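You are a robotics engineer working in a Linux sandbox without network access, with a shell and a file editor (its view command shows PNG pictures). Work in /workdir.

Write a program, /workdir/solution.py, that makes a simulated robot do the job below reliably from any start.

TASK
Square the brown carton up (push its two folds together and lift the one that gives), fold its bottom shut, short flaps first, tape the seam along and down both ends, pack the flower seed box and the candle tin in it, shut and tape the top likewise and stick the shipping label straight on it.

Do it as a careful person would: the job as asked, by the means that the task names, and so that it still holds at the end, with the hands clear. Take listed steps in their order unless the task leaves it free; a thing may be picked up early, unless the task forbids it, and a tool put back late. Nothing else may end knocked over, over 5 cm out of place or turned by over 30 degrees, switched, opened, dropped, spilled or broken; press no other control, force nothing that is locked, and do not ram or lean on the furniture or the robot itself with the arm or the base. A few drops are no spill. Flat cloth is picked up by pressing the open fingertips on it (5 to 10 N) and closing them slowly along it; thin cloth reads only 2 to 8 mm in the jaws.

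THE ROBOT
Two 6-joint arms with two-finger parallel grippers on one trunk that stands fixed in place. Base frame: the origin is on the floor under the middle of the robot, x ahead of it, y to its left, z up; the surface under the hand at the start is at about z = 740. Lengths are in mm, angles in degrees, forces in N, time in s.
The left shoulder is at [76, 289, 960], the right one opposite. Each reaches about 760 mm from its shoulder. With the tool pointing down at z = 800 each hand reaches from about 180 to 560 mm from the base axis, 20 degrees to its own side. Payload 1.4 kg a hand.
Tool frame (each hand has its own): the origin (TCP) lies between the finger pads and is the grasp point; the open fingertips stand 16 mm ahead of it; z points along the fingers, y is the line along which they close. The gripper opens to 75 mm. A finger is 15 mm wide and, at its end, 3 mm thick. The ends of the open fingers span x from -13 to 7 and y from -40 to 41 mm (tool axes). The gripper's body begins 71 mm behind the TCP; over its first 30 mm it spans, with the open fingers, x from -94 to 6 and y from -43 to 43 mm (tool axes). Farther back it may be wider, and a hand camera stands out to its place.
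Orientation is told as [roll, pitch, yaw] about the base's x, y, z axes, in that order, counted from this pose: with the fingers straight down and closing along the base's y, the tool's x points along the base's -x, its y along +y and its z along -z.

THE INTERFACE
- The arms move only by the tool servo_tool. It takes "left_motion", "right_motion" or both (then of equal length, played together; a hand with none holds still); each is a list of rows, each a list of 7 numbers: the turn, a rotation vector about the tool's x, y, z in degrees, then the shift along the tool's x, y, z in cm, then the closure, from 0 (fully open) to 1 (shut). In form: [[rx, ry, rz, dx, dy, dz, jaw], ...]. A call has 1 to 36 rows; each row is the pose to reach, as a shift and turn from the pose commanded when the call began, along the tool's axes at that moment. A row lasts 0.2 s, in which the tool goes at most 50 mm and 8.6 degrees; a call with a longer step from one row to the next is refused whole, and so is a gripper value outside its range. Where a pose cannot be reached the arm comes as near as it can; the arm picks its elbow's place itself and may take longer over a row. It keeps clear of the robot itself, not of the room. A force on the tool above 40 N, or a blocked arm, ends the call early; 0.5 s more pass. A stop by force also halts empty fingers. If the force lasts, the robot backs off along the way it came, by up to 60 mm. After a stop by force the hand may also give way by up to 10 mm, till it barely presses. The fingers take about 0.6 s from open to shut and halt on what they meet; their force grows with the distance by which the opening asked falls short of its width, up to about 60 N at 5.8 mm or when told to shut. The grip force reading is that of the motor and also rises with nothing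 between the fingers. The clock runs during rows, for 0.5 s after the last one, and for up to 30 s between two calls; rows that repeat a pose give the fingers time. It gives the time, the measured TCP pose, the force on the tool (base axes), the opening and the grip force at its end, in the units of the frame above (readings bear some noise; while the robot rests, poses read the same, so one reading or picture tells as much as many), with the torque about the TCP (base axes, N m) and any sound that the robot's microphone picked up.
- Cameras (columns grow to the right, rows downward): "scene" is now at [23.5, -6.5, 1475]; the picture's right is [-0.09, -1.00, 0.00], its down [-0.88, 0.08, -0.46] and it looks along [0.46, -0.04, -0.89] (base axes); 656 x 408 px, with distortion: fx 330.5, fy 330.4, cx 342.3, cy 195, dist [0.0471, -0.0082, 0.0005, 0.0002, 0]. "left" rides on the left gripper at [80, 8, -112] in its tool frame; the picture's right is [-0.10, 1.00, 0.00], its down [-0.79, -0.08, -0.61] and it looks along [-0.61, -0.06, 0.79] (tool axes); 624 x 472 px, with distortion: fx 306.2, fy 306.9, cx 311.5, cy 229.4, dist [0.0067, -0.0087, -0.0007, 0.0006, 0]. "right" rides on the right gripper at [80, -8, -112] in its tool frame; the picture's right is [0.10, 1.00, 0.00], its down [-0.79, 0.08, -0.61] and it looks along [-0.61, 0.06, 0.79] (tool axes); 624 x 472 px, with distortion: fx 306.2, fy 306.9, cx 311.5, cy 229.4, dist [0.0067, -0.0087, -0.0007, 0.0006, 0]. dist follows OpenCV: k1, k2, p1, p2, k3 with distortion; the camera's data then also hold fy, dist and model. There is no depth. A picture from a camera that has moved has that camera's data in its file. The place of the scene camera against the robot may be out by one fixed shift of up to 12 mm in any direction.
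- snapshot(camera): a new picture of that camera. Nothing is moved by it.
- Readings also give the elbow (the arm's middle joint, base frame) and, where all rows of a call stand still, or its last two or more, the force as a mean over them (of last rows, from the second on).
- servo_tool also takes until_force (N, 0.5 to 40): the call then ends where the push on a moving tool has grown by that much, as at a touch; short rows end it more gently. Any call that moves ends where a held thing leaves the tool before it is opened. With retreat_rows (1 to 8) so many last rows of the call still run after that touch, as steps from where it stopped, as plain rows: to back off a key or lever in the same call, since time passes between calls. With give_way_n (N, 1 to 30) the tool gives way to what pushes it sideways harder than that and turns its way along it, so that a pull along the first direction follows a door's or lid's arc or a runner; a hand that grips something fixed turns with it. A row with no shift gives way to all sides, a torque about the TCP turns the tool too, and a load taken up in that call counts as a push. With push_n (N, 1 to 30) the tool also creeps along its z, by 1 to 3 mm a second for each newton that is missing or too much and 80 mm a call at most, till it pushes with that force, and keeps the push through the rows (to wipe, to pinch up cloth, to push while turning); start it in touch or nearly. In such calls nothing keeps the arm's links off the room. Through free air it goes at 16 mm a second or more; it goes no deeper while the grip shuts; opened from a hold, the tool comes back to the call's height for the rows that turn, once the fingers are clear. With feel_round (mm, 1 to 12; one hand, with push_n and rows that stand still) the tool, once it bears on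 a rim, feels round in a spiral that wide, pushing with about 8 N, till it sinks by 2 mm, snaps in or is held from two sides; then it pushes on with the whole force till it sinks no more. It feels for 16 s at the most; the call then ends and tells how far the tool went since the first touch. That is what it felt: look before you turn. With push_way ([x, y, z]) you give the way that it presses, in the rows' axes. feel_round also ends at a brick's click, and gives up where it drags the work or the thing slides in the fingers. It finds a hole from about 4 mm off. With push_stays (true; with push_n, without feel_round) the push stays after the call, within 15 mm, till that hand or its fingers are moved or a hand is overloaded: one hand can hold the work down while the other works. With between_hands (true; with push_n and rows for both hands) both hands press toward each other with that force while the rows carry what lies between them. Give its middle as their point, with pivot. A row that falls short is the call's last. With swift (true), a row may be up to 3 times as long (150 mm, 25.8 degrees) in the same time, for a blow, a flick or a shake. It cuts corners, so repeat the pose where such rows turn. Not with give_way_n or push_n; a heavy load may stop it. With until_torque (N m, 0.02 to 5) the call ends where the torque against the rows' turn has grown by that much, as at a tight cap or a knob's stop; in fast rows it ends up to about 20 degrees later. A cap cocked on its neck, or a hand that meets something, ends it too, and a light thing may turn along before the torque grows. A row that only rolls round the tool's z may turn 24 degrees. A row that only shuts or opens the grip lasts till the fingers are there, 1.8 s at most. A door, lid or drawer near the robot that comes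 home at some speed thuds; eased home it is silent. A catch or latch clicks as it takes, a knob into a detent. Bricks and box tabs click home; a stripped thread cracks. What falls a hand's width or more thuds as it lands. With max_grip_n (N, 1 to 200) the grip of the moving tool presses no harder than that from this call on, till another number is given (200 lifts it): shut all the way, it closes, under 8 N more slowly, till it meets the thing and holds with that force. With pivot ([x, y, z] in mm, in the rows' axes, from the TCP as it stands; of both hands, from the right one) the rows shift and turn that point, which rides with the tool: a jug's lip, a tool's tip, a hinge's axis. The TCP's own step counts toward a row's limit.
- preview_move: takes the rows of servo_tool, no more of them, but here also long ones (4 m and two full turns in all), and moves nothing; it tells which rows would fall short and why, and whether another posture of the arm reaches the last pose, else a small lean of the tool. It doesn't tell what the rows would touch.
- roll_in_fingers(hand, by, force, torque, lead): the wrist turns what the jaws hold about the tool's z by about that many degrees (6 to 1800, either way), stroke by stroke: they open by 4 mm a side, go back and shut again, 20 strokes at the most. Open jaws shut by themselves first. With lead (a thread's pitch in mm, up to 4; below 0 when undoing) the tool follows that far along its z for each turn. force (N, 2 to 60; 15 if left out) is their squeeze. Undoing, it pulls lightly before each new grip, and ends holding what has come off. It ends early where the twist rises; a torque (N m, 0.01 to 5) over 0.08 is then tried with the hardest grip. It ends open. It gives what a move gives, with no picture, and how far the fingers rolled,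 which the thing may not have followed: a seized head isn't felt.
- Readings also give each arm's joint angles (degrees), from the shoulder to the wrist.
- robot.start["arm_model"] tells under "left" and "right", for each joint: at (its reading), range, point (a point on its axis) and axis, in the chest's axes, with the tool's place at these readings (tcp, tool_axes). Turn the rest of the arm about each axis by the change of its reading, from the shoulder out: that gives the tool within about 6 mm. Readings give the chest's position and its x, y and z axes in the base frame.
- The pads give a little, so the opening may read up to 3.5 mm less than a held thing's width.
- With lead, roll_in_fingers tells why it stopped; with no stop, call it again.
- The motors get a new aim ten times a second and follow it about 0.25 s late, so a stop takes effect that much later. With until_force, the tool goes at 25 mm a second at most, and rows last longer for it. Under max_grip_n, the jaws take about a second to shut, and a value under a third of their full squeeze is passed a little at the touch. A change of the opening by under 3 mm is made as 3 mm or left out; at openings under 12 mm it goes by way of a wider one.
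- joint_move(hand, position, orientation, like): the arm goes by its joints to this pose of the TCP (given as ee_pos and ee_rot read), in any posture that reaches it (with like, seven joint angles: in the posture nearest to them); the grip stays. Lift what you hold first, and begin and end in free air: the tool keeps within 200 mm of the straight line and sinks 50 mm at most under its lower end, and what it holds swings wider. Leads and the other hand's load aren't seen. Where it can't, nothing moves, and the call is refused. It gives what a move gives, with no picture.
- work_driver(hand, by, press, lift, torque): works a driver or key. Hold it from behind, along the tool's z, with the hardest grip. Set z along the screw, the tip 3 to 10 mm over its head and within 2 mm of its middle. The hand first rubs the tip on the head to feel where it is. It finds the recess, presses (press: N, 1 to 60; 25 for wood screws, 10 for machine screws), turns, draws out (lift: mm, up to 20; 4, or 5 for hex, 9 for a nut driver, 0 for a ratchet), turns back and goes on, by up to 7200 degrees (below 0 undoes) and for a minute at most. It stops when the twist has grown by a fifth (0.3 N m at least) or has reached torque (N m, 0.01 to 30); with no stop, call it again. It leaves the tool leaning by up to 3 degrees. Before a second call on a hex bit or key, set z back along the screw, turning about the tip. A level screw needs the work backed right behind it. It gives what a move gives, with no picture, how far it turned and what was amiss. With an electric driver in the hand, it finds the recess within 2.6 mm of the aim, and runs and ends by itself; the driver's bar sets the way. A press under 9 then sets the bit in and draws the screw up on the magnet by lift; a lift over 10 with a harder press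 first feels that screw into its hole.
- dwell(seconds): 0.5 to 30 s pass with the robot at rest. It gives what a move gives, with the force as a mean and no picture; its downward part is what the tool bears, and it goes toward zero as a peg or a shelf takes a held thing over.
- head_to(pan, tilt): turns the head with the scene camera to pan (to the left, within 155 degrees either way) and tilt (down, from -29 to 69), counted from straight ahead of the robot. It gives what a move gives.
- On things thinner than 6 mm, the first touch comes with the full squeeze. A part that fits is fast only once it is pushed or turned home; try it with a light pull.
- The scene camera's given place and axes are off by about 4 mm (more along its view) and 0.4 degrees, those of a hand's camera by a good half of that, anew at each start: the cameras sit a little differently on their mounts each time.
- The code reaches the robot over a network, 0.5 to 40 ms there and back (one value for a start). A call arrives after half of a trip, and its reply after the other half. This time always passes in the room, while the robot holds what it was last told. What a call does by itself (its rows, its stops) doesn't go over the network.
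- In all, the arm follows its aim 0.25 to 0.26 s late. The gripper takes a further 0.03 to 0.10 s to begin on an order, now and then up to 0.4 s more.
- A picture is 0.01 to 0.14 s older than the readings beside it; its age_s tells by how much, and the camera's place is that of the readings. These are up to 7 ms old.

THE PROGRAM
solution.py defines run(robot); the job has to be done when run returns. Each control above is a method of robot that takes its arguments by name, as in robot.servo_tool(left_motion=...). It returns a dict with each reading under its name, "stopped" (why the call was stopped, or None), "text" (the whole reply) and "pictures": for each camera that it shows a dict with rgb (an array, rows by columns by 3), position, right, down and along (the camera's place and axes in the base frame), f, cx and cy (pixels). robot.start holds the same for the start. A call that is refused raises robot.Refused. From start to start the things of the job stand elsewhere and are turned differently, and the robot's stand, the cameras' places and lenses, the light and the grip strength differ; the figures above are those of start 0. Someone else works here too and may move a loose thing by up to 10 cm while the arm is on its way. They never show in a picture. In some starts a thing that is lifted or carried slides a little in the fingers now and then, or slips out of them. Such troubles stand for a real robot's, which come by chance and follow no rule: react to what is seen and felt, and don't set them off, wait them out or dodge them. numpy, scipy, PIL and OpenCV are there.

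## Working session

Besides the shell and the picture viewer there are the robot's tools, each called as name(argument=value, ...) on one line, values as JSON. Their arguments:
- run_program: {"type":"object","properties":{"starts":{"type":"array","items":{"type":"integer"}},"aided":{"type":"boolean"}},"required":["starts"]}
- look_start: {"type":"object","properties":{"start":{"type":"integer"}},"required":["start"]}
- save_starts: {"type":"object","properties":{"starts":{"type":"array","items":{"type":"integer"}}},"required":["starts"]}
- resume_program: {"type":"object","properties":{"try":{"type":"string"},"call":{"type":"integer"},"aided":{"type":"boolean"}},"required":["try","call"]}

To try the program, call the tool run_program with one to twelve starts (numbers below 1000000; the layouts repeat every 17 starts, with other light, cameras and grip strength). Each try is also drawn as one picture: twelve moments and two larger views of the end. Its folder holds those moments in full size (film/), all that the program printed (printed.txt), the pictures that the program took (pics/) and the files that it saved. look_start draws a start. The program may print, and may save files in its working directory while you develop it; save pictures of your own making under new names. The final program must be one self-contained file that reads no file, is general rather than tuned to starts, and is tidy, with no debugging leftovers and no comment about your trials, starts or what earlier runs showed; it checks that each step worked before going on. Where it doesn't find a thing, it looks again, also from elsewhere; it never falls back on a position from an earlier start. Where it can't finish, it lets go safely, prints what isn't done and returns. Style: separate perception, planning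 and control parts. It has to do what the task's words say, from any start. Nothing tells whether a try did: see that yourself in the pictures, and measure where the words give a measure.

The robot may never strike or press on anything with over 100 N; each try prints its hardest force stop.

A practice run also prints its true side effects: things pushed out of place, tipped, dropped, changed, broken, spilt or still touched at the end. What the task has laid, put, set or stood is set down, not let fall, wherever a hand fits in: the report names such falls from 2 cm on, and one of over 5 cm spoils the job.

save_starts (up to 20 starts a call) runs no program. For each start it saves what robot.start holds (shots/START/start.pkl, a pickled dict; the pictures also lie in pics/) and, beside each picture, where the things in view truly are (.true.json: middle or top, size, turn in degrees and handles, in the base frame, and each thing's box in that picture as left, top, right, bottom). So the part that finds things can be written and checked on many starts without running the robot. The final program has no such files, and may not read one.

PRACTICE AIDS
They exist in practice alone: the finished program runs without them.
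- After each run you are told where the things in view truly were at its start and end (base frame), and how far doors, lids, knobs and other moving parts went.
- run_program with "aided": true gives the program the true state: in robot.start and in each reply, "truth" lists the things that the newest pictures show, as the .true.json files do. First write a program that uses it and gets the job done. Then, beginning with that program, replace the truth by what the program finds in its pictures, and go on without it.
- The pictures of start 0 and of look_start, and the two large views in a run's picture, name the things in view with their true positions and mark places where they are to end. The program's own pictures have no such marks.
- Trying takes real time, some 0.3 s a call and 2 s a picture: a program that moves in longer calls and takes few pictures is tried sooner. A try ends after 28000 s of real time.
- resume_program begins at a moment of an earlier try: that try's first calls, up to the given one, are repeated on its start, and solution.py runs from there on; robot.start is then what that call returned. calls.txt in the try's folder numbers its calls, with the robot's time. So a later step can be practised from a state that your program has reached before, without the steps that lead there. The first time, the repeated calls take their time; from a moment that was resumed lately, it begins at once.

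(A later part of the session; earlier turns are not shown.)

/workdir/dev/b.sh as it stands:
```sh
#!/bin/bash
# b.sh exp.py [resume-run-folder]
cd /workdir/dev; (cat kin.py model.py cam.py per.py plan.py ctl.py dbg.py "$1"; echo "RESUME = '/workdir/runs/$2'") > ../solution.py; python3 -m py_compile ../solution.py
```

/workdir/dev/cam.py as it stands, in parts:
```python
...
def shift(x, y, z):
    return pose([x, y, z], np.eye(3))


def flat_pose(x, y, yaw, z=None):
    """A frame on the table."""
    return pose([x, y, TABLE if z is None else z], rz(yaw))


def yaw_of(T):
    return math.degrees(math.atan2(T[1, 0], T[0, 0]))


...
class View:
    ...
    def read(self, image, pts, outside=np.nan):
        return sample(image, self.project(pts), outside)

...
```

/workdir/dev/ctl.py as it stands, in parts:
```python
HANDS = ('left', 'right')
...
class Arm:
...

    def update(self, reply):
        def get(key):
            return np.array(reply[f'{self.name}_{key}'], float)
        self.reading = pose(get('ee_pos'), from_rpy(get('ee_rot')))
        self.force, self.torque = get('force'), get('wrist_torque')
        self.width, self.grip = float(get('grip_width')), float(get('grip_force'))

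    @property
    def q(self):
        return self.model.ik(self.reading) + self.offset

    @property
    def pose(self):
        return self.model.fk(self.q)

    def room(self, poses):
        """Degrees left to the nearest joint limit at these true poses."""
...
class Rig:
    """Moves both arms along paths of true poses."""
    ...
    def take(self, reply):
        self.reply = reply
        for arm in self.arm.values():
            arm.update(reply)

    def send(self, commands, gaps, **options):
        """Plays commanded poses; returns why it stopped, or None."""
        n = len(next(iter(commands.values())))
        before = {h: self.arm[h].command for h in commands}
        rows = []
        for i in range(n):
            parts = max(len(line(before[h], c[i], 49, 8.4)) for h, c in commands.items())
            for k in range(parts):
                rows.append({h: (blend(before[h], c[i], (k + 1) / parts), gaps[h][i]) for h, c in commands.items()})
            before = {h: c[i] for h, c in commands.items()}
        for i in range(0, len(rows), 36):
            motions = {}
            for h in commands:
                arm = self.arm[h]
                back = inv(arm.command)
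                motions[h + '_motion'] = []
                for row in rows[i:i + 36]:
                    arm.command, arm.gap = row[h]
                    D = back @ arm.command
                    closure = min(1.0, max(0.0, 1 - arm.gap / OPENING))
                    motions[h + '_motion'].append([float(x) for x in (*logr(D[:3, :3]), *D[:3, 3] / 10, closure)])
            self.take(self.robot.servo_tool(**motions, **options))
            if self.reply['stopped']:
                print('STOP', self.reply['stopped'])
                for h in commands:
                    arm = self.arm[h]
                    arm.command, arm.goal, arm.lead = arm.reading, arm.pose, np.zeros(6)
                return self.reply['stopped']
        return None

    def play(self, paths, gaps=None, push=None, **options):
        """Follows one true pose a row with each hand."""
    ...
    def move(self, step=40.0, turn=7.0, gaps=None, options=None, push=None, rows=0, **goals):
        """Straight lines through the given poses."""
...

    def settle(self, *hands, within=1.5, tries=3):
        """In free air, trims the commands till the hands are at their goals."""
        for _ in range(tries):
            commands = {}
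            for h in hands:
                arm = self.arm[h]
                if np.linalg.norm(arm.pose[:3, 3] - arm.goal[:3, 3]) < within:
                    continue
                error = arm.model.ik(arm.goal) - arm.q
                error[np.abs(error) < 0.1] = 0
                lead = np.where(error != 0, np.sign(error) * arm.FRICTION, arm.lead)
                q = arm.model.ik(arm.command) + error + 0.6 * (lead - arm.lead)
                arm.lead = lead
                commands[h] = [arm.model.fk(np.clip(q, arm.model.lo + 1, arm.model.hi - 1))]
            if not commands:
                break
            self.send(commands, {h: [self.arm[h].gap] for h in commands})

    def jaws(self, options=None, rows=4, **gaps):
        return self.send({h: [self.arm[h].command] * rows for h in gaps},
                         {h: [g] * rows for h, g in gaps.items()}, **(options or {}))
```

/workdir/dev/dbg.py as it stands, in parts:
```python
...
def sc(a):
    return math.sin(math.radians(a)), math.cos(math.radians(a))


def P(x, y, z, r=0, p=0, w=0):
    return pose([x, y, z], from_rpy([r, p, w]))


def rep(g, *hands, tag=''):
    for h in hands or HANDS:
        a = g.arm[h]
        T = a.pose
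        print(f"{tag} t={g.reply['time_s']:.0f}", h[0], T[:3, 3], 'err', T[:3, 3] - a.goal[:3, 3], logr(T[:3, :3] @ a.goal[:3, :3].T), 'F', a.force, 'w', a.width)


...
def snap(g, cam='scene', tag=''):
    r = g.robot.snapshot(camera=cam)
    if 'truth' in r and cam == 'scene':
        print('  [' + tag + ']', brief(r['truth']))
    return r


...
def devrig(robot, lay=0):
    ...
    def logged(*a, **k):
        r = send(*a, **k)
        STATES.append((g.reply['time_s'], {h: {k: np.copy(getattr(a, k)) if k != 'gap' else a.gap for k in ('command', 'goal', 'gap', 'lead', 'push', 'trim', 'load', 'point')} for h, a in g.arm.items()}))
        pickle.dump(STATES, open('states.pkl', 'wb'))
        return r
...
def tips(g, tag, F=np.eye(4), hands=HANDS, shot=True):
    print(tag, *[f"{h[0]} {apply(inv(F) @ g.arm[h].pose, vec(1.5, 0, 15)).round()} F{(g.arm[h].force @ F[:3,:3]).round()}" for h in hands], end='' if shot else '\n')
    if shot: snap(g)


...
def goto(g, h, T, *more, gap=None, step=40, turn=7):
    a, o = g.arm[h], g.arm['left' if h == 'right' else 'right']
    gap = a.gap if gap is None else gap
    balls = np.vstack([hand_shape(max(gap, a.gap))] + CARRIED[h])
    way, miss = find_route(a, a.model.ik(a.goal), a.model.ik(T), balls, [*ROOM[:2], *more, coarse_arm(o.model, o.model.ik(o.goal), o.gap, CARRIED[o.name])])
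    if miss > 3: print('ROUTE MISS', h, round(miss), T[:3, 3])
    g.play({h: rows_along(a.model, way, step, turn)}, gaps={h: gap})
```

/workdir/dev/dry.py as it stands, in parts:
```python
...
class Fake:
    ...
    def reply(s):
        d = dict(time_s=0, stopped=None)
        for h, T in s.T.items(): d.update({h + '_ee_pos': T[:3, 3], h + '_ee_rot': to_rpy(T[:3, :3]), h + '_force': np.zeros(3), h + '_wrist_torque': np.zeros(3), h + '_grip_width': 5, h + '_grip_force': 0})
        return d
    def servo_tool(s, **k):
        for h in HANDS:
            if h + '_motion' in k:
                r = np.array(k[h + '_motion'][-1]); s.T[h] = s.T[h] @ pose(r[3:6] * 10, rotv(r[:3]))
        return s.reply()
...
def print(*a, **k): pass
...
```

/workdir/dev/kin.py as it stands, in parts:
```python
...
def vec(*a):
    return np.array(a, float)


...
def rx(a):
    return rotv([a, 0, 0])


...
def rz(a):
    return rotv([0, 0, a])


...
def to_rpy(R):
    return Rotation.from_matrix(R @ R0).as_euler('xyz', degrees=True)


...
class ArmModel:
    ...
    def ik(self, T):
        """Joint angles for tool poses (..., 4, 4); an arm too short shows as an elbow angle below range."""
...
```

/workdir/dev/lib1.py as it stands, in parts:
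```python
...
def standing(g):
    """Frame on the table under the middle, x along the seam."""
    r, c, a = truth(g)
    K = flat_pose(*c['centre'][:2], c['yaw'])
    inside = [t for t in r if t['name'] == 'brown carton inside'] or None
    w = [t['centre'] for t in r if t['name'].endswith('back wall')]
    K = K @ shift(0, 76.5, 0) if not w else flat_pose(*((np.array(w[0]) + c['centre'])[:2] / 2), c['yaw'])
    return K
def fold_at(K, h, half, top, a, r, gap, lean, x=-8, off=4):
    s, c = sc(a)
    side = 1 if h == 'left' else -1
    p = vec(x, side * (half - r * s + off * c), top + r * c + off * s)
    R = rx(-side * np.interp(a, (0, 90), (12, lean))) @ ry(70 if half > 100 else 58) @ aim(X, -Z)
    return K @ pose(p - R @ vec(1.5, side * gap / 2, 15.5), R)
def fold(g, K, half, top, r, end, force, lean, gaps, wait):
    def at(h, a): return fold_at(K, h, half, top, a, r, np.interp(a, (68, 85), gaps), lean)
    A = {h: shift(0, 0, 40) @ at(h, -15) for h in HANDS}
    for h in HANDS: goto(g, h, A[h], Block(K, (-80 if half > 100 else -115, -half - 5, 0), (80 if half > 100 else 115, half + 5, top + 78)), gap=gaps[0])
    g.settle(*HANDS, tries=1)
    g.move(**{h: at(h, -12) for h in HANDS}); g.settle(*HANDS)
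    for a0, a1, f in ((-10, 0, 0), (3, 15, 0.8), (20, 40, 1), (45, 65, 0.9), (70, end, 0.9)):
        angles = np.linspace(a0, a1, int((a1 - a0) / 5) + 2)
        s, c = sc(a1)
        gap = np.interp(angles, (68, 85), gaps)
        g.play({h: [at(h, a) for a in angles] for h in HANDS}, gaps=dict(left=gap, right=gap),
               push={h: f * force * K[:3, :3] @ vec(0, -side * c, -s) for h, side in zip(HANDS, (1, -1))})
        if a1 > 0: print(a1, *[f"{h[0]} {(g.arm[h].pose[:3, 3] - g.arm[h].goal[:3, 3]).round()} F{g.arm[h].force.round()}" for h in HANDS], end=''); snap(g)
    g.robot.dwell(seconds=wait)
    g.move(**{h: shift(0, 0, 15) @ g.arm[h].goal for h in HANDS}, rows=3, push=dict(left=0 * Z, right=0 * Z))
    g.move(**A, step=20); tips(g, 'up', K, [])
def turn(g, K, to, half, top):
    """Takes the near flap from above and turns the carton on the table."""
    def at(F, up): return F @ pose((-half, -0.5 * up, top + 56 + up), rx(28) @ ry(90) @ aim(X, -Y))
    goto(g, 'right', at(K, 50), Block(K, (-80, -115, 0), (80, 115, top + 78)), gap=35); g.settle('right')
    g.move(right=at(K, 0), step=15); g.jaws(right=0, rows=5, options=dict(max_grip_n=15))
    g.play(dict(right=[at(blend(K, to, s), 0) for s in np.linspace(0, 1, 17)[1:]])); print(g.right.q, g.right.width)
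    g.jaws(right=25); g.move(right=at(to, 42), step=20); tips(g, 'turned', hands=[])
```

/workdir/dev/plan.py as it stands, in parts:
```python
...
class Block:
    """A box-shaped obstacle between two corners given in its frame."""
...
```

resume_program(try="runs/032_start15", call=59, aided=true)

```text
start 15: the program ran to its end; ended at 166 s after 51 calls; force stops 0; side effects: wo carton back bottom is still touched; wo carton right bottom is still touched; wo carton front bottom is still touched; picture: runs/037_start15/film.png
truly, at the start (base frame, mm): brown carton middle [369.0, -47.0, 742.0], turned -66.0 degrees; flower seed box middle [374.0, 279.0, 760.0], turned -20.0 degrees; brown carton inside top [329.0, -65.0, 818.0], turned -66.0 degrees; candle tin middle [447.0, 159.0, 761.0], turned -176.0 degrees; shipping label middle [537.0, 191.0, 815.0], turned -100.0 degrees; brown carton left bottom flap middle [277.0, -50.0, 748.0], turned to 0.0 degrees (shut 90.0, open 0.0); brown carton front bottom flap middle [288.0, -84.0, 742.0], turned to 0.0 degrees (shut 90.0, open 0.0); brown carton left wall middle [355.0, -15.0, 748.0], turned to 2.0 degrees (shut 90.0, open 0.0); brown carton left top flap middle [432.0, 20.0, 748.0], turned to 0.0 degrees (shut 90.0, open 0.0); brown carton back bottom flap middle [350.0, -220.0, 751.0], turned to 0.0 degrees (shut 90.0, open 0.0); brown carton front top flap middle [450.0, -10.0, 742.0], turned to 0.0 degrees (shut 90.0, open 0.0); brown carton back wall middle [431.0, -183.0, 751.0], turned to 178.0 degrees (shut 90.0, open 0.0); brown carton back top flap middle [512.0, -147.0, 751.0], turned to 0.0 degrees (shut 90.0, open 0.0); spare tape roll middle [385.0, 405.0, 764.0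], turned -90.0 degrees; label feeder middle [563.0, 186.0, 777.0], turned -100.0 degrees; spare printer roll middle [605.0, 375.0, 780.0], turned -90.0 degrees
truly, at the end (base frame, mm): brown carton middle [401.0, -35.0, 936.0], turned -176.0 degrees; flower seed box middle [374.0, 279.0, 760.0], turned -20.0 degrees; brown carton inside top [407.0, -111.0, 981.0], turned -176.0 degrees; candle tin middle [447.0, 159.0, 761.0], turned -176.0 degrees; shipping label middle [537.0, 191.0, 815.0], turned -100.0 degrees; brown carton front bottom flap middle [403.0, -28.0, 1024.0], turned to -8.8 degrees (shut 90.0, open 0.0); brown carton back bottom flap middle [408.0, -192.0, 1025.0], turned to -6.2 degrees (shut 90.0, open 0.0); brown carton back wall middle [405.0, -188.0, 937.0], turned to 92.4 degrees (shut 90.0, open 0.0); brown carton right bottom flap middle [327.0, -117.0, 1003.0], turned to 62.7 degrees (shut 90.0, open 0.0); brown carton left bottom flap middle [489.0, -104.0, 1008.0], turned to 46.0 degrees (shut 90.0, open 0.0); brown carton right wall middle [292.0, -119.0, 939.0], turned to 87.6 degrees (shut 90.0, open 0.0); brown carton front top flap middle [399.0, -35.0, 847.0], turned to -0.5 degrees (shut 90.0, open 0.0); brown carton back top flap middle [403.0, -188.0, 848.0], turned to 0.6 degrees (shut 90.0, open 0.0); brown carton left wall middle [515.0, -104.0, 934.0], turned to 87.6 degrees (shut 90.0, open 0.0); brown carton right top flap middle [290.0, -119.0, 854.0], turned to 0.0 degrees (shut 90.0, open 0.0); brown carton left top flap middle [513.0, -105.0, 849.0], turned to -0.0 degrees (shut 90.0, open 0.0)
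truly, parts that move: brown carton left bottom flap turns from 90 (shut) to 0 (open) degrees: 0 at the start, 0 to 79.7 on the way, 46 at the end; brown carton front bottom flap turns from 90 (shut) to 0 (open) degrees: 0 at the start, -22.2 to 1.6 on the way, -8.8 at the end; brown carton left wall turns from 90 (shut) to 0 (open) degrees: 2 at the start, 2 to 89.1 on the way, 87.6 at the end; brown carton left top flap turns from 90 (shut) to 0 (open) degrees: 0 at the start, 0 to 0 on the way, -0 at the end; brown carton back bottom flap turns from 90 (shut) to 0 (open) degrees: 0 at the start, -19.2 to 6.9 on the way, -6.2 at the end; brown carton front top flap turns from 90 (shut) to 0 (open) degrees: 0 at the start, -1.4 to 1.4 on the way, -0.5 at the end; brown carton back wall turns from 90 (shut) to 0 (open) degrees: 178 at the start, 90.9 to 178 on the way, 92.4 at the end; brown carton back top flap turns from 90 (shut) to 0 (open) degrees: 0 at the start, 0 to 1.9 on the way, 0.6 at the end
15 l [ 8. 14. 25.] F[-2.  3.  0.] r [0. 8. 9.] F[ 1. -2.  2.]  [] LB=10 Lw=83 RB=9 carton [320, -105, 866] y-92 t90;
40 l [ 8. 17. 25.] F[1. 2. 3.] r [ 2.  3. 10.] F[-0. -4.  6.]  [] LB=24 Lw=83 RB=24 carton [321, -105, 866] y-92 t90;
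65 l [ 8. 24. 24.] F[0. 1. 5.] r [ 3.  4. 11.] F[ 0. -2.  7.]  [] BB=-4 FB=-2 LB=36 Lw=83 RB=47 carton [321, -105, 866] y-92 t90;
120 l [14. 13. 33.] F[ 0. -2.  4.] r [ 2. 11. 10.] F[0. 3. 4.]  [] LB=80 Lw=87 RB=101 carton [323, -107, 866] y-94 t90;
up  [] LB=46 Lw=87 RB=60 carton [322, -107, 866] y-94 t90;
[ 38.   21.9  77.7  56.9 105.1  35.8] 3.0
turned  [] LB=46 Lw=87 RB=60 carton [403, -38, 866] y180 t90;
[ 399.5 -114.5  740. ] -1.4033418597069752e-14
15 l [54. 75. -3.] F[-0.  1.  0.] r [-5. 24.  9.] F[ 0. -0.  1.]  [] BB=-3 LB=46 Lw=86 RB=59 carton [422, 15, 866] y177 t90;
40 l [ 48.  83. -12.] F[0. 0. 1.] r [-15.  19.  -1.] F[1. 0. 1.]  [] BB=-2 LB=46 Lw=86 RB=59 carton [421, 12, 866] y176 t90;
65 l [ 46.  97. -19.] F[-0.  0.  5.] r [-18.   7.  -8.] F[-0. -0.  0.]  [] LB=46 Lw=86 RB=60 carton [422, 11, 866] y176 t90;
STOP stopped in row 6 (left hand): the held thing left the tool; the commanded pose is now the measured one
92 l [0. 0. 0.] F[-1. -1.  1.] r [0. 0. 0.] F[-1.  0.  1.]  [] BB=-14 BT=2 FB=-22 LB=46 Lw=83 RB=66 carton [425, 5, 867] y-179 t90;
STOP stopped in row 3 (right hand): the held thing left the tool; the commanded pose is now the measured one
up  [] BB=-6 FB=-9 LB=46 Lw=88 RB=63 carton [401, -35, 936] y-176 t90;
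```

View /workdir/runs/037_start15/film.png

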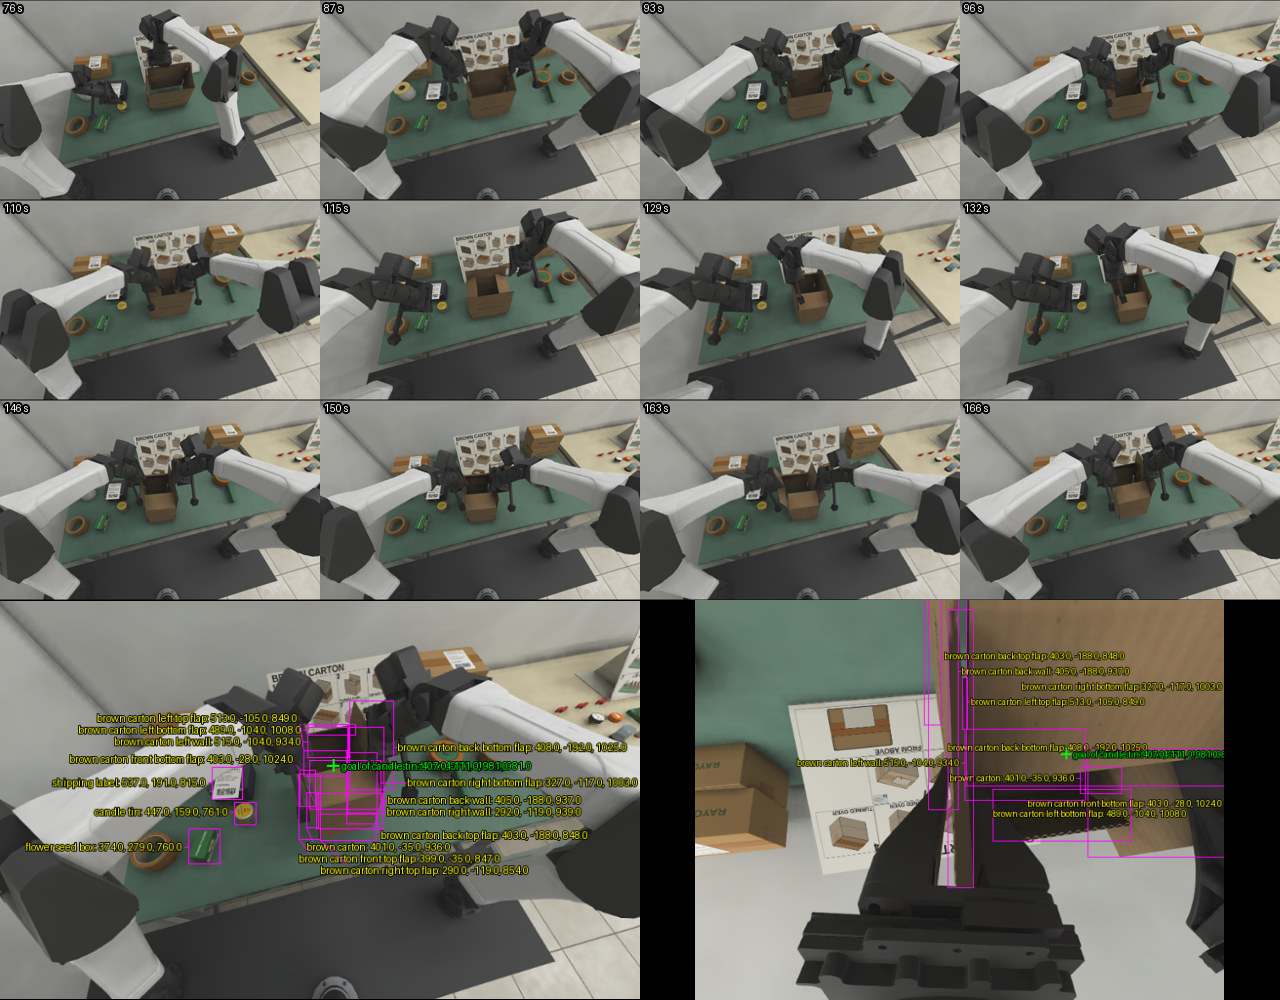

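```bash
cd /workdir/runs/037_start15; cut -c1-260 calls.txt | tail -55
```

```text
56 76.5 s servo_tool
57 78.1 s servo_tool
58 79.0 s servo_tool
59 79.0 s snapshot
60 82.5 s servo_tool
61 87.0 s servo_tool
62 87.8 s servo_tool
63 88.5 s servo_tool
64 89.4 s servo_tool
65 90.1 s servo_tool
66 91.5 s servo_tool
67 92.8 s servo_tool
68 92.8 s snapshot
69 94.6 s servo_tool
70 94.6 s snapshot
71 96.4 s servo_tool
72 96.4 s snapshot
73 99.4 s servo_tool
74 99.4 s snapshot
75 110.0 s dwell
76 111.1 s servo_tool
77 112.9 s servo_tool
78 112.9 s snapshot
79 114.5 s servo_tool
80 114.5 s snapshot
81 118.9 s servo_tool
82 119.7 s servo_tool
83 120.4 s servo_tool
84 121.8 s servo_tool
85 125.1 s servo_tool
86 128.8 s servo_tool
87 130.4 s servo_tool
88 131.6 s servo_tool
89 131.6 s snapshot
90 131.6 s snapshot
91 134.4 s servo_tool
92 138.2 s servo_tool
93 139.3 s servo_tool
94 140.7 s servo_tool
95 141.6 s servo_tool
96 142.3 s servo_tool
97 143.1 s servo_tool
98 144.8 s servo_tool
99 146.2 s servo_tool
100 146.2 s snapshot
101 148.0 s servo_tool
102 148.0 s snapshot
103 149.8 s servo_tool
104 149.8 s snapshot
105 152.4 s servo_tool
106 152.5 s snapshot
107 163.0 s dwell
108 164.2 s servo_tool
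109 166.0 s servo_tool
110 166.0 s snapshot
```

```bash
cd /workdir/dev; cat > exp22.py <<'E'
def run(robot):
    g = devrig(robot, 15)
    for h in HANDS: print(h, 'cmd-read', g.arm[h].command[:3,3]-g.arm[h].reading[:3,3], g.arm[h].push, g.arm[h].trim)
    K = flat_pose(399.5, -114.5, 0)
    st = robot.servo_tool
    def spy(**k):
        p = robot.preview_move(**{a: b for a, b in k.items() if 'motion' in a})
        print('PRE', p['text'][:700], list(p))
        r = st(**k); print('TXT', r['text'][:200]); return r
    robot.servo_tool = spy
    A = {h: shift(0, 0, 40) @ fold_at(K, h, 75, 177, -15, 44, 38, 30) for h in HANDS}
    for h in HANDS:
        goto(g, h, A[h], Block(K, (-115, -80, 0), (115, 80, 255)), gap=38); rep(g, h); print(g.arm[h].q)
E
cat lib1.py exp22.py > /tmp/e.py; ./b.sh /tmp/e.py 037_start15
```

```text
(no output)
```

resume_program(try="runs/037_start15", call=90, aided=true)

```text
start 15: the program ran to its end; ended at 138 s after 4 calls; force stops 0; side effects: none; picture: runs/038_start15/film.png
truly, at the start (base frame, mm): brown carton middle [369.0, -47.0, 742.0], turned -66.0 degrees; flower seed box middle [374.0, 279.0, 760.0], turned -20.0 degrees; brown carton inside top [329.0, -65.0, 818.0], turned -66.0 degrees; candle tin middle [447.0, 159.0, 761.0], turned -176.0 degrees; shipping label middle [537.0, 191.0, 815.0], turned -100.0 degrees; brown carton left bottom flap middle [277.0, -50.0, 748.0], turned to 0.0 degrees (shut 90.0, open 0.0); brown carton front bottom flap middle [288.0, -84.0, 742.0], turned to 0.0 degrees (shut 90.0, open 0.0); brown carton left wall middle [355.0, -15.0, 748.0], turned to 2.0 degrees (shut 90.0, open 0.0); brown carton left top flap middle [432.0, 20.0, 748.0], turned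 to 0.0 degrees (shut 90.0, open 0.0); brown carton back bottom flap middle [350.0, -220.0, 751.0], turned to 0.0 degrees (shut 90.0, open 0.0); brown carton front top flap middle [450.0, -10.0, 742.0], turned to 0.0 degrees (shut 90.0, open 0.0); brown carton back wall middle [431.0, -183.0, 751.0], turned to 178.0 degrees (shut 90.0, open 0.0); brown carton back top flap middle [512.0, -147.0, 751.0], turned to 0.0 degrees (shut 90.0, open 0.0); spare tape roll middle [385.0, 405.0, 764.0], turned -90.0 degrees; label feeder middle [563.0, 186.0, 777.0], turned -100.0 degrees; spare printer roll middle [605.0, 375.0, 780.0], turned -90.0 degrees
truly, at the end (base frame, mm): brown carton middle [403.0, -38.0, 866.0], turned 180.0 degrees; flower seed box middle [374.0, 279.0, 760.0], turned -20.0 degrees; brown carton inside top [403.0, -114.0, 911.0], turned 180.0 degrees; candle tin middle [447.0, 159.0, 761.0], turned -176.0 degrees; shipping label middle [537.0, 191.0, 815.0], turned -100.0 degrees; brown carton back bottom flap middle [396.0, -192.0, 955.0], turned to -1.3 degrees (shut 90.0, open 0.0); brown carton front bottom flap middle [403.0, -38.0, 955.0], turned to 0.2 degrees (shut 90.0, open 0.0); brown carton right bottom flap middle [320.0, -116.0, 932.0], turned to 59.9 degrees (shut 90.0, open 0.0); brown carton left bottom flap middle [484.0, -113.0, 940.0], turned to 46.1 degrees (shut 90.0, open 0.0); brown carton back wall middle [396.0, -191.0, 866.0], turned to 92.8 degrees (shut 90.0, open 0.0); brown carton right wall middle [287.0, -114.0, 866.0], turned to 87.2 degrees (shut 90.0, open 0.0); brown carton left wall middle [511.0, -115.0, 866.0], turned to 87.2 degrees (shut 90.0, open 0.0); brown carton back top flap middle [396.0, -191.0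, 778.0], turned to 0.6 degrees (shut 90.0, open 0.0); brown carton front top flap middle [403.0, -38.0, 778.0], turned to 1.0 degrees (shut 90.0, open 0.0); brown carton right top flap middle [287.0, -114.0, 782.0], turned to -0.0 degrees (shut 90.0, open 0.0); brown carton left top flap middle [511.0, -115.0, 782.0], turned to 0.0 degrees (shut 90.0, open 0.0)
truly, parts that move: brown carton left bottom flap turns from 90 (shut) to 0 (open) degrees: 0 at the start, 0 to 79.7 on the way, 46.1 at the end; brown carton front bottom flap turns from 90 (shut) to 0 (open) degrees: 0 at the start, -1.9 to 0.2 on the way, 0.2 at the end; brown carton left wall turns from 90 (shut) to 0 (open) degrees: 2 at the start, 2 to 87.4 on the way, 87.2 at the end; brown carton left top flap turns from 90 (shut) to 0 (open) degrees: 0 at the start, 0 to 0 on the way, 0 at the end; brown carton back bottom flap turns from 90 (shut) to 0 (open) degrees: 0 at the start, -3.7 to 6.9 on the way, -1.3 at the end; brown carton front top flap turns from 90 (shut) to 0 (open) degrees: 0 at the start, 0 to 1.4 on the way, 1 at the end; brown carton back wall turns from 90 (shut) to 0 (open) degrees: 178 at the start, 92.6 to 178 on the way, 92.8 at the end; brown carton back top flap turns from 90 (shut) to 0 (open) degrees: 0 at the start, 0 to 1.2 on the way, 0.6 at the end
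left cmd-read [ -3.1 -13.2 -10.6] [0. 0. 0.] [0. 0. 0. 0. 0. 0.]
right cmd-read [-2.  -1.9 -5.9] [0. 0. 0.] [0. 0. 0. 0. 0. 0.]
PRE left hand would fall short: row 8, 9, 10 (row 8: the arm would meet the other arm; short by 19.0 mm and 1.0 degrees; no clear posture reaches the last pose from here; it does with the tool turned by [-24.0, -6.0, -16.0] degrees about the base axes) ['stopped', 'text', 'left hand would fall short', 'truth', 'pictures']
TXT time_s: 134.5
left_ee_pos: [436.7, 52.9, 1010.0]
left_ee_rot: [-14.4, -32.4, 16.1]
left_force: [0.5, -0.4, 0.2]
left_wrist_torque: [0.01, -0.04, -0.02]
left_grip_width: 37.0
left_grip_force: 0.1
left_
 t=134 l [ 438.4   59.2 1005.6] err [ 53.8  99.1 -10.4] [ 0.2 -0.   7.5] F [ 0.5 -0.4  0.2] w 37.0
[ 33.5  17.   82.9  48.3 102.5  40.8]
PRE every row is in reach ['stopped', 'text', 'every row is in reach', 'truth', 'pictures']
TXT time_s: 138.3
left_ee_pos: [436.7, 52.9, 1009.9]
left_ee_rot: [-14.4, -32.4, 16.1]
left_force: [-1.3, 1.0, -0.1]
left_wrist_torque: [0.05, -0.02, 0.02]
left_grip_width: 37.0
left_grip_force: 0.0
left_
 t=138 r [ 384.6 -185.6 1021.6] err [0.  3.5 5.5] [ 1.6  1.  -0. ] F [0.3 0.4 0.4] w 38.0
[ 15.3  -5.6 104.5  47.6  86.8  20.3]
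```

```bash
cd /workdir/dev; python3 - <<'E'
s=open('ctl.py').read()
s=s.replace("""            self.take(self.robot.servo_tool(**motions, **options))
            if self.reply['stopped']:
""","""            verdict = self.robot.preview_move(**motions)['text']
            self.take(self.robot.servo_tool(**motions, **options))
            if 'fall short' in verdict:
                print('SHORT', verdict[:200])
                self.short = True
            if self.reply['stopped']:
""")
s=s.replace("""                    arm.command, arm.goal, arm.lead = arm.reading, arm.pose, np.zeros(6)
                return self.reply['stopped']
        return None
""","""                    arm.forget()
                return self.reply['stopped']
        return None

    def resync(self, hand):
        arm = self.arm[hand]
        self.take(self.robot.joint_move(hand=hand, position=arm.reading[:3, 3].tolist(), orientation=to_rpy(arm.reading[:3, :3]).tolist()))
        arm.command, arm.goal = arm.reading, arm.pose
""")
s=s.replace("""    @property
    def q(self):""","""    def forget(self):
        self.command, self.goal, self.lead, self.push = self.reading, self.pose, np.zeros(6), np.zeros(3)

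    @property
    def q(self):""")
s=s.replace("""        self.take(self.robot.joint_move(hand=hand, position=arm.reading[:3, 3].tolist(), orientation=to_rpy(arm.reading[:3, :3]).tolist()))
        arm.command, arm.goal = arm.reading, arm.pose
""","""        arm.forget()
        self.take(self.robot.joint_move(hand=hand, position=arm.command[:3, 3].tolist(), orientation=to_rpy(arm.command[:3, :3]).tolist()))
""")
open('ctl.py','w').write(s)
s=open('lib1.py').read()
s=s.replace("for h in HANDS: goto(g, h, A[h], Block","for h in HANDS[::-1]: goto(g, h, A[h], Block")
open('lib1.py','w').write(s)
E
cat > exp22.py <<'E'
def run(robot):
    g = devrig(robot, 15)
    g.resync('left'); rep(g, 'left'); print(g.reply['stopped'])
    K = flat_pose(396, -125.5, -2)
    fold(g, K, 110, 174, 50, 120, 4, 25, (40, 40), 10)
    g.move(left=P(300, 150, 1000, 0, -20, -20))
    K = standing(g) @ pose((0, 0, 0), rz(90))
    turn(g, K, flat_pose(410, -130, -90), 76.5, 177)
    K = standing(g) @ pose((0, 0, 0), rz(180)); print(K[:3, 3], yaw_of(K))
    fold(g, K, 75, 177, 44, 92, 6, 30, (38, 10), 10)
E
cat lib1.py exp22.py > /tmp/e.py; ./b.sh /tmp/e.py 032_start15
```

```text
(no output)
```

resume_program(try="runs/032_start15", call=59, aided=true)

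```text
start 15: the program ran to its end; ended at 166 s after 86 calls; force stops 0; side effects: wo carton back bottom is still touched; wo carton front bottom is still touched; picture: runs/039_start15/film.png
truly, at the start (base frame, mm): brown carton middle [369.0, -47.0, 742.0], turned -66.0 degrees; flower seed box middle [374.0, 279.0, 760.0], turned -20.0 degrees; brown carton inside top [329.0, -65.0, 818.0], turned -66.0 degrees; candle tin middle [447.0, 159.0, 761.0], turned -176.0 degrees; shipping label middle [537.0, 191.0, 815.0], turned -100.0 degrees; brown carton left bottom flap middle [277.0, -50.0, 748.0], turned to 0.0 degrees (shut 90.0, open 0.0); brown carton front bottom flap middle [288.0, -84.0, 742.0], turned to 0.0 degrees (shut 90.0, open 0.0); brown carton left wall middle [355.0, -15.0, 748.0], turned to 2.0 degrees (shut 90.0, open 0.0); brown carton left top flap middle [432.0, 20.0, 748.0], turned to 0.0 degrees (shut 90.0, open 0.0); brown carton back bottom flap middle [350.0, -220.0, 751.0], turned to 0.0 degrees (shut 90.0, open 0.0); brown carton front top flap middle [450.0, -10.0, 742.0], turned to 0.0 degrees (shut 90.0, open 0.0); brown carton back wall middle [431.0, -183.0, 751.0], turned to 178.0 degrees (shut 90.0, open 0.0); brown carton back top flap middle [512.0, -147.0, 751.0], turned to 0.0 degrees (shut 90.0, open 0.0); spare tape roll middle [385.0, 405.0, 764.0], turned -90.0 degrees; label feeder middle [563.0, 186.0, 777.0], turned -100.0 degrees; spare printer roll middle [605.0, 375.0, 780.0], turned -90.0 degrees
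truly, at the end (base frame, mm): brown carton middle [400.0, -45.0, 909.0], turned 178.0 degrees; flower seed box middle [374.0, 279.0, 760.0], turned -20.0 degrees; brown carton inside top [397.0, -118.0, 959.0], turned 178.0 degrees; candle tin middle [447.0, 159.0, 761.0], turned -176.0 degrees; shipping label middle [537.0, 191.0, 815.0], turned -100.0 degrees; brown carton back bottom flap middle [387.0, -198.0, 1009.0], turned to -9.6 degrees (shut 90.0, open 0.0); brown carton front bottom flap middle [401.0, -36.0, 997.0], turned to -3.6 degrees (shut 90.0, open 0.0); brown carton back wall middle [386.0, -198.0, 920.0], turned to 92.9 degrees (shut 90.0, open 0.0); brown carton right bottom flap middle [315.0, -115.0, 981.0], turned to 59.9 degrees (shut 90.0, open 0.0); brown carton left bottom flap middle [469.0, -119.0, 972.0], turned to 72.8 degrees (shut 90.0, open 0.0); brown carton right wall middle [281.0, -116.0, 916.0], turned to 87.1 degrees (shut 90.0, open 0.0); brown carton front top flap middle [399.0, -50.0, 820.0], turned to -1.5 degrees (shut 90.0, open 0.0); brown carton back top flap middle [385.0, -203.0, 831.0], turned to 1.4 degrees (shut 90.0, open 0.0); brown carton left wall middle [505.0, -126.0, 914.0], turned to 87.1 degrees (shut 90.0, open 0.0); brown carton right top flap middle [280.0, -122.0, 831.0], turned to -0.0 degrees (shut 90.0, open 0.0); brown carton left top flap middle [504.0, -132.0, 829.0], turned to 0.0 degrees (shut 90.0, open 0.0)
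truly, parts that move: brown carton left bottom flap turns from 90 (shut) to 0 (open) degrees: 0 at the start, 0 to 121.8 on the way, 72.8 at the end; brown carton front bottom flap turns from 90 (shut) to 0 (open) degrees: 0 at the start, -10.1 to 6.1 on the way, -3.6 at the end; brown carton left wall turns from 90 (shut) to 0 (open) degrees: 2 at the start, 2 to 90.4 on the way, 87.1 at the end; brown carton left top flap turns from 90 (shut) to 0 (open) degrees: 0 at the start, 0 to 0 on the way, 0 at the end; brown carton back bottom flap turns from 90 (shut) to 0 (open) degrees: 0 at the start, -9.6 to 6.9 on the way, -9.6 at the end; brown carton front top flap turns from 90 (shut) to 0 (open) degrees: 0 at the start, -1.7 to 3.5 on the way, -1.5 at the end; brown carton back wall turns from 90 (shut) to 0 (open) degrees: 178 at the start, 89.6 to 178 on the way, 92.9 at the end; brown carton back top flap turns from 90 (shut) to 0 (open) degrees: 0 at the start, -1 to 1.4 on the way, 1.4 at the end
 t=80 l [391.9 138.6 899.8] err [ 0.3 -0.4 -0.3] [ 0.  -0.1 -0.1] F [-0.4  0.4 -0.7] w 0.0
None
15 l [-0.  4. -1.] F[-0.  3.  2.] r [1. 3. 9.] F[-0. -3.  3.]  [] LB=11 Lw=84 RB=14 carton [319, -116, 866] y-92 t90;
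40 l [-2.  9.  1.] F[-0.  4.  4.] r [3. 1. 9.] F[ 0. -4.  3.]  [] LB=30 Lw=84 RB=32 carton [320, -116, 866] y-92 t90;
65 l [-1.  7.  3.] F[0. 2. 6.] r [ 4.  3. 10.] F[ 0. -3.  5.]  [] BB=-3 FB=-3 LB=56 Lw=85 RB=53 carton [320, -118, 866] y-93 t90;
120 l [ 2.  8. -1.] F[ 1. -1.  6.] r [2. 7. 8.] F[1. 2. 4.]  [] LB=122 Lw=88 RB=102 carton [320, -121, 866] y-93 t90;
up  [] LB=73 Lw=87 RB=60 carton [319, -121, 866] y-93 t90;
[ 38.1  21.4  78.8  56.2 105.3  35.6] 3.0
turned  [] LB=73 Lw=88 RB=60 carton [404, -38, 866] y179 t90;
[ 400. -115.  740.] -1.0000000000000029
15 l [-1.  8. -1.] F[-0.  7.  4.] r [ 3. -4.  9.] F[ 1. -8.  4.]  [] BB=4 FB=6 LB=73 Lw=89 RB=60 carton [403, -38, 866] y178 t90;
40 l [-1. 25. -0.] F[0. 8. 6.] r [  5. -18.   9.] F[  0. -10.   9.]  [] BB=6 FB=5 FT=2 LB=73 Lw=90 RB=60 carton [403, -37, 866] y178 t90;
65 l [  0.  44. -16.] F[1. 7. 3.] r [  5. -29.   0.] F[-1. -8.  7.]  [] BB=6 FB=3 FT=4 LB=73 Lw=90 RB=60 carton [404, -33, 866] y178 t90;
92 l [-1. 49.  5.] F[-1. 12. 20.] r [  7. -34.   6.] F[  2. -11.  18.]  [] BB=-3 FB=-10 LB=73 Lw=87 RB=60 carton [403, -35, 866] y-178 t90;
STOP stopped in row 3 (left hand): the held thing left the tool; the commanded pose is now the measured one
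up  [] BB=-10 FB=-4 LB=73 Lw=87 RB=60 carton [400, -45, 909] y178 t86;
```

```bash
cd /workdir/dev; python3 - <<'E'
s=open('dbg.py').read()
s=s.replace("'trim', 'load', 'point')","'trim', 'load', 'point', 'reading', 'force')")
open('dbg.py','w').write(s)
s=open('ctl.py').read()
a=s.index("    def settle(self"); b=s.index("    def jaws(")
s=s[:a]+'''    def settle(self, *hands, within=1.5, tries=3):
        """Trims the commands till the hands are at their goals; for free air and for things that give."""
        for _ in range(tries):
            off = [h for h in hands if np.linalg.norm(self.arm[h].pose[:3, 3] - self.arm[h].goal[:3, 3]) > within]
            if not off:
                break
            for h in off:
                self.arm[h].learn()
            self.play({h: [self.arm[h].goal] for h in off})

'''+s[b:]
s=s.replace("""    @property
    def q(self):""","""    def learn(self):
        \"\"\"Takes what the joints lack of their goals into the trim.\"\"\"
        error = self.model.ik(self.goal) - self.q
        self.trim = np.clip(self.trim + 0.8 * error, -2.5, 2.5)
        self.lead = np.clip(self.lead + 1.5 * error, -self.FRICTION, self.FRICTION)

    @property
    def q(self):""")
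open('ctl.py','w').write(s)
s=open('lib1.py').read()
a=s.index("def fold(g"); b=s.index("def turn(")
s=s[:a]+'''def fold(g, K, half, top, r, end, force, lean, gaps, wait):
    def at(h, a): return fold_at(K, h, half, top, a, r, np.interp(a, (68, 85), gaps), lean)
    A = {h: shift(0, 0, 40) @ at(h, -15) for h in HANDS}
    for h in HANDS[::-1]: goto(g, h, A[h], Block(K, (-80 if half > 100 else -115, -half - 5, 0), (80 if half > 100 else 115, half + 5, top + 78)), gap=gaps[0])
    g.settle(*HANDS, tries=1)
    g.move(**{h: at(h, -12) for h in HANDS}); g.settle(*HANDS)
    marks = [-12, 0, 15, 40, 65, 90] + ([115, end] if end > 115 else [])
    for a0, a1 in zip(marks, marks[1:]):
        f = np.interp(a1, (0, 15), (0, 1))
        angles = np.linspace(a0, a1, int((a1 - a0) / 5) + 1)[1:]
        s, c = sc(a1)
        gap = np.interp(angles, (68, 85), gaps)
        g.play({h: [at(h, a) for a in angles] for h in HANDS}, gaps=dict(left=gap, right=gap),
               push={h: f * force * K[:3, :3] @ vec(0, -side * c, -s) for h, side in zip(HANDS, (1, -1))})
        if a1 > 0: print(a1, *[f"{h[0]} {(g.arm[h].pose[:3, 3] - g.arm[h].goal[:3, 3]).round()} F{g.arm[h].force.round()}" for h in HANDS], end=''); snap(g)
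        if half > 100 and a1 > 15:
            for h in HANDS: g.arm[h].learn()
    g.robot.dwell(seconds=wait); tips(g, 'held', K, [])
    if end > 115:
        g.play({h: [at(h, a) for a in np.linspace(end, 85, 8)] for h in HANDS}, push=dict(left=0 * Z, right=0 * Z))
        g.move(**A, step=20); tips(g, 'up', K, [])
'''+s[b:]
open('lib1.py','w').write(s)
E
cat > exp22.py <<'E'
def run(robot):
    g = devrig(robot, 15)
    g.resync('left')
    K = flat_pose(396, -125.5, -2)
    fold(g, K, 110, 174, 50, 142, 4, 25, (40, 40), 30)
    g.move(left=P(300, 150, 1000, 0, -20, -20))
    K = standing(g) @ pose((0, 0, 0), rz(90))
    turn(g, K, flat_pose(410, -130, -90), 76.5, 177)
    K = standing(g) @ pose((0, 0, 0), rz(180)); print(K[:3, 3], yaw_of(K))
    fold(g, K, 75, 177, 44, 92, 6, 30, (38, 10), 10)
E
cat lib1.py exp22.py > /tmp/e.py; ./b.sh /tmp/e.py 032_start15
```

```text
(no output)
```

resume_program(try="runs/032_start15", call=59, aided=true)

```text
start 15: the program ran to its end; ended at 186 s after 93 calls; force stops 0; side effects: wo carton back bottom is still touched; wo carton front bottom is still touched; picture: runs/040_start15/film.png
truly, at the start (base frame, mm): brown carton middle [369.0, -47.0, 742.0], turned -66.0 degrees; flower seed box middle [374.0, 279.0, 760.0], turned -20.0 degrees; brown carton inside top [329.0, -65.0, 818.0], turned -66.0 degrees; candle tin middle [447.0, 159.0, 761.0], turned -176.0 degrees; shipping label middle [537.0, 191.0, 815.0], turned -100.0 degrees; brown carton left bottom flap middle [277.0, -50.0, 748.0], turned to 0.0 degrees (shut 90.0, open 0.0); brown carton front bottom flap middle [288.0, -84.0, 742.0], turned to 0.0 degrees (shut 90.0, open 0.0); brown carton left wall middle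 [355.0, -15.0, 748.0], turned to 2.0 degrees (shut 90.0, open 0.0); brown carton left top flap middle [432.0, 20.0, 748.0], turned to 0.0 degrees (shut 90.0, open 0.0); brown carton back bottom flap middle [350.0, -220.0, 751.0], turned to 0.0 degrees (shut 90.0, open 0.0); brown carton front top flap middle [450.0, -10.0, 742.0], turned to 0.0 degrees (shut 90.0, open 0.0); brown carton back wall middle [431.0, -183.0, 751.0], turned to 178.0 degrees (shut 90.0, open 0.0); brown carton back top flap middle [512.0, -147.0, 751.0], turned to 0.0 degrees (shut 90.0, open 0.0); spare tape roll middle [385.0, 405.0, 764.0], turned -90.0 degrees; label feeder middle [563.0, 186.0, 777.0], turned -100.0 degrees; spare printer roll middle [605.0, 375.0, 780.0], turned -90.0 degrees
truly, at the end (base frame, mm): brown carton middle [410.0, -43.0, 866.0], turned -178.0 degrees; flower seed box middle [374.0, 279.0, 760.0], turned -20.0 degrees; brown carton inside top [413.0, -120.0, 912.0], turned -178.0 degrees; candle tin middle [447.0, 159.0, 761.0], turned -176.0 degrees; shipping label middle [537.0, 191.0, 815.0], turned -100.0 degrees; brown carton back bottom flap middle [415.0, -203.0, 956.0], turned to -10.3 degrees (shut 90.0, open 0.0); brown carton front bottom flap middle [410.0, -35.0, 954.0], turned to -11.0 degrees (shut 90.0, open 0.0); brown carton back wall middle [415.0, -197.0, 868.0], turned to 90.5 degrees (shut 90.0, open 0.0); brown carton right bottom flap middle [338.0, -123.0, 920.0], turned to 80.6 degrees (shut 90.0, open 0.0); brown carton left bottom flap middle [487.0, -117.0, 920.0], turned to 81.0 degrees (shut 90.0, open 0.0); brown carton right wall middle [301.0, -125.0, 867.0], turned to 89.5 degrees (shut 90.0, open 0.0); brown carton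 front top flap middle [410.0, -46.0, 778.0], turned to 3.2 degrees (shut 90.0, open 0.0); brown carton left wall middle [524.0, -116.0, 867.0], turned to 89.5 degrees (shut 90.0, open 0.0); brown carton back top flap middle [415.0, -198.0, 779.0], turned to -0.5 degrees (shut 90.0, open 0.0); brown carton right top flap middle [301.0, -125.0, 782.0], turned to -0.0 degrees (shut 90.0, open 0.0); brown carton left top flap middle [524.0, -116.0, 782.0], turned to 0.0 degrees (shut 90.0, open 0.0)
truly, parts that move: brown carton left bottom flap turns from 90 (shut) to 0 (open) degrees: 0 at the start, 0 to 134.4 on the way, 81 at the end; brown carton front bottom flap turns from 90 (shut) to 0 (open) degrees: 0 at the start, -11 to 16.1 on the way, -11 at the end; brown carton left wall turns from 90 (shut) to 0 (open) degrees: 2 at the start, 2 to 90.2 on the way, 89.5 at the end; brown carton left top flap turns from 90 (shut) to 0 (open) degrees: 0 at the start, 0 to 0 on the way, 0 at the end; brown carton back bottom flap turns from 90 (shut) to 0 (open) degrees: 0 at the start, -10.3 to 18.8 on the way, -10.3 at the end; brown carton front top flap turns from 90 (shut) to 0 (open) degrees: 0 at the start, 0 to 3.2 on the way, 3.2 at the end; brown carton back wall turns from 90 (shut) to 0 (open) degrees: 178 at the start, 89.8 to 178 on the way, 90.5 at the end; brown carton back top flap turns from 90 (shut) to 0 (open) degrees: 0 at the start, -1 to 0.7 on the way, -0.5 at the end
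15 l [-0.  1.  3.] F[1. 4. 1.] r [ 3.  1. -1.] F[ 0. -4.  1.]  [] LB=13 Lw=84 RB=14 carton [320, -116, 866] y-92 t90;
40 l [-1.  6.  5.] F[-1.  4.  6.] r [ 5. -2. -1.] F[ 0. -3.  4.]  [] LB=31 Lw=84 RB=34 carton [321, -116, 866] y-92 t90;
65 l [-1. -1. -2.] F[-0.  2.  5.] r [ 2. -1. -0.] F[ 1. -3.  4.]  [] FB=-3 LB=66 Lw=86 RB=59 carton [320, -117, 866] y-93 t90;
90 l [-0.  3. -5.] F[ 2. -0.  4.] r [ 0. -0. -1.] F[ 1. -1.  4.]  [] LB=95 Lw=88 RB=86 carton [318, -118, 866] y-94 t90;
115 l [-0.  6. -4.] F[ 0. -1.  4.] r [-1.  0.  1.] F[1. 1. 4.]  [] FT=2 LB=117 Lw=88 RB=107 carton [318, -118, 866] y-94 t90;
142 l [ 1. -0.  1.] F[ 1. -3.  4.] r [-2.  1.  1.] F[1. 2. 4.]  [] FT=2 LB=134 Lw=88 RB=133 carton [318, -118, 866] y-94 t90;
held  [] FT=2 LB=134 Lw=88 RB=133 carton [318, -118, 866] y-94 t90;
up  [] FT=2 LB=81 Lw=88 RB=81 carton [317, -118, 866] y-94 t90;
[ 38.7  21.3  81.3  54.7 107.2  35.4] 3.0
turned  [] LB=81 Lw=88 RB=80 carton [408, -46, 866] y180 t90;
[ 404.5 -123.   740. ] -1.4033418597069752e-14
15 l [-1. -0.  1.] F[-0.  6.  2.] r [ 2. -3.  5.] F[ 0. -7.  1.]  [] BB=12 FB=11 LB=81 Lw=89 RB=81 carton [407, -50, 866] y179 t90;
40 l [-1. 14.  6.] F[1. 8. 6.] r [  4. -13.   9.] F[-3. -8. 10.]  [] BB=18 FB=16 LB=81 Lw=90 RB=81 carton [407, -50, 866] y179 t90;
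65 l [ 2. 32.  3.] F[-1.  7.  8.] r [  9. -28.   8.] F[-1. -9. 11.]  [] BB=19 FB=16 FT=2 LB=81 Lw=90 RB=81 carton [407, -48, 866] y179 t90;
STOP stopped in row 5 (left hand): the held thing left the tool; the commanded pose is now the measured one
90 l [0. 0. 0.] F[-0.  1.  1.] r [0. 0. 0.] F[-1. -0.  1.]  [] BB=2 FB=-10 FT=2 LB=81 Lw=90 RB=81 carton [410, -45, 866] y-179 t89;
held  [] BB=-10 FB=-11 FT=3 LB=81 Lw=90 RB=81 carton [410, -43, 866] y-178 t90;
```

```bash
cd /workdir/dev; python3 - <<'E'
s=open('lib1.py').read()
s=s.replace("np.interp(a, (0, 90), (12, lean))","np.interp(a, (0, 90, 110, 150), (12, lean, lean, 3))")
s=s.replace("([115, end] if end > 115 else [])","([115, 140, end] if end > 115 else [])")
s=s.replace("    R = rx(-side * np.interp(a, (0, 90, 110","    p[1] -= side * np.interp(a, (90, 150), (0, 3))\n    R = rx(-side * np.interp(a, (0, 90, 110")
open('lib1.py','w').write(s)
E
cat > exp22.py <<'E'
def run(robot):
    g = devrig(robot, 15)
    g.resync('left')
    K = flat_pose(396, -125.5, -2)
    fold(g, K, 110, 174, 50, 162, 4, 25, (40, 10), 5)
    g.move(left=P(300, 150, 1000, 0, -20, -20))
    K = standing(g) @ pose((0, 0, 0), rz(90))
    turn(g, K, flat_pose(410, -130, -90), 76.5, 177)
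    K = standing(g) @ pose((0, 0, 0), rz(180)); print(K[:3, 3], yaw_of(K))
    fold(g, K, 75, 177, 44, 92, 6, 30, (38, 10), 3)
E
cat lib1.py exp22.py > /tmp/e.py; ./b.sh /tmp/e.py 032_start15
python3 dry.py lib1.py 'K = flat_pose(396, -125.5, -2); fold(g, K, 110, 174, 50, 162, 4, 25, (40, 10), 5); show()'
```

```text
Traceback (most recent call last):
  File "/workdir/dev/dry.py", line 34, in <module>
    exec(sys.argv[2])
    ~~~~^^^^^^^^^^^^^
  File "<string>", line 1, in <module>
  File "<string>", line 64, in fold
  File "<string>", line 121, in goto
  File "/workdir/dev/dry.py", line 25, in logged
    return play(paths, *a, **k)
  File "<string>", line 136, in play
  File "<string>", line 107, in send
KeyError: 'text'
```

```bash
cd /workdir/dev; sed -i "s/d = dict(time_s=0, stopped=None)/d = dict(time_s=0, stopped=None, text='')/" dry.py; python3 dry.py lib1.py 'K = flat_pose(396, -125.5, -2); fold(g, K, 110, 174, 50, 162, 4, 25, (40, 10), 5); show()'
```

```text
 r 20 q[ -2.   3. 102.  68.  90.   0.] at[ 329. -312.  972.] l 8 q[31. 19. 66. 80. 93. 40.] at[ 372.   90. 1046.]
```

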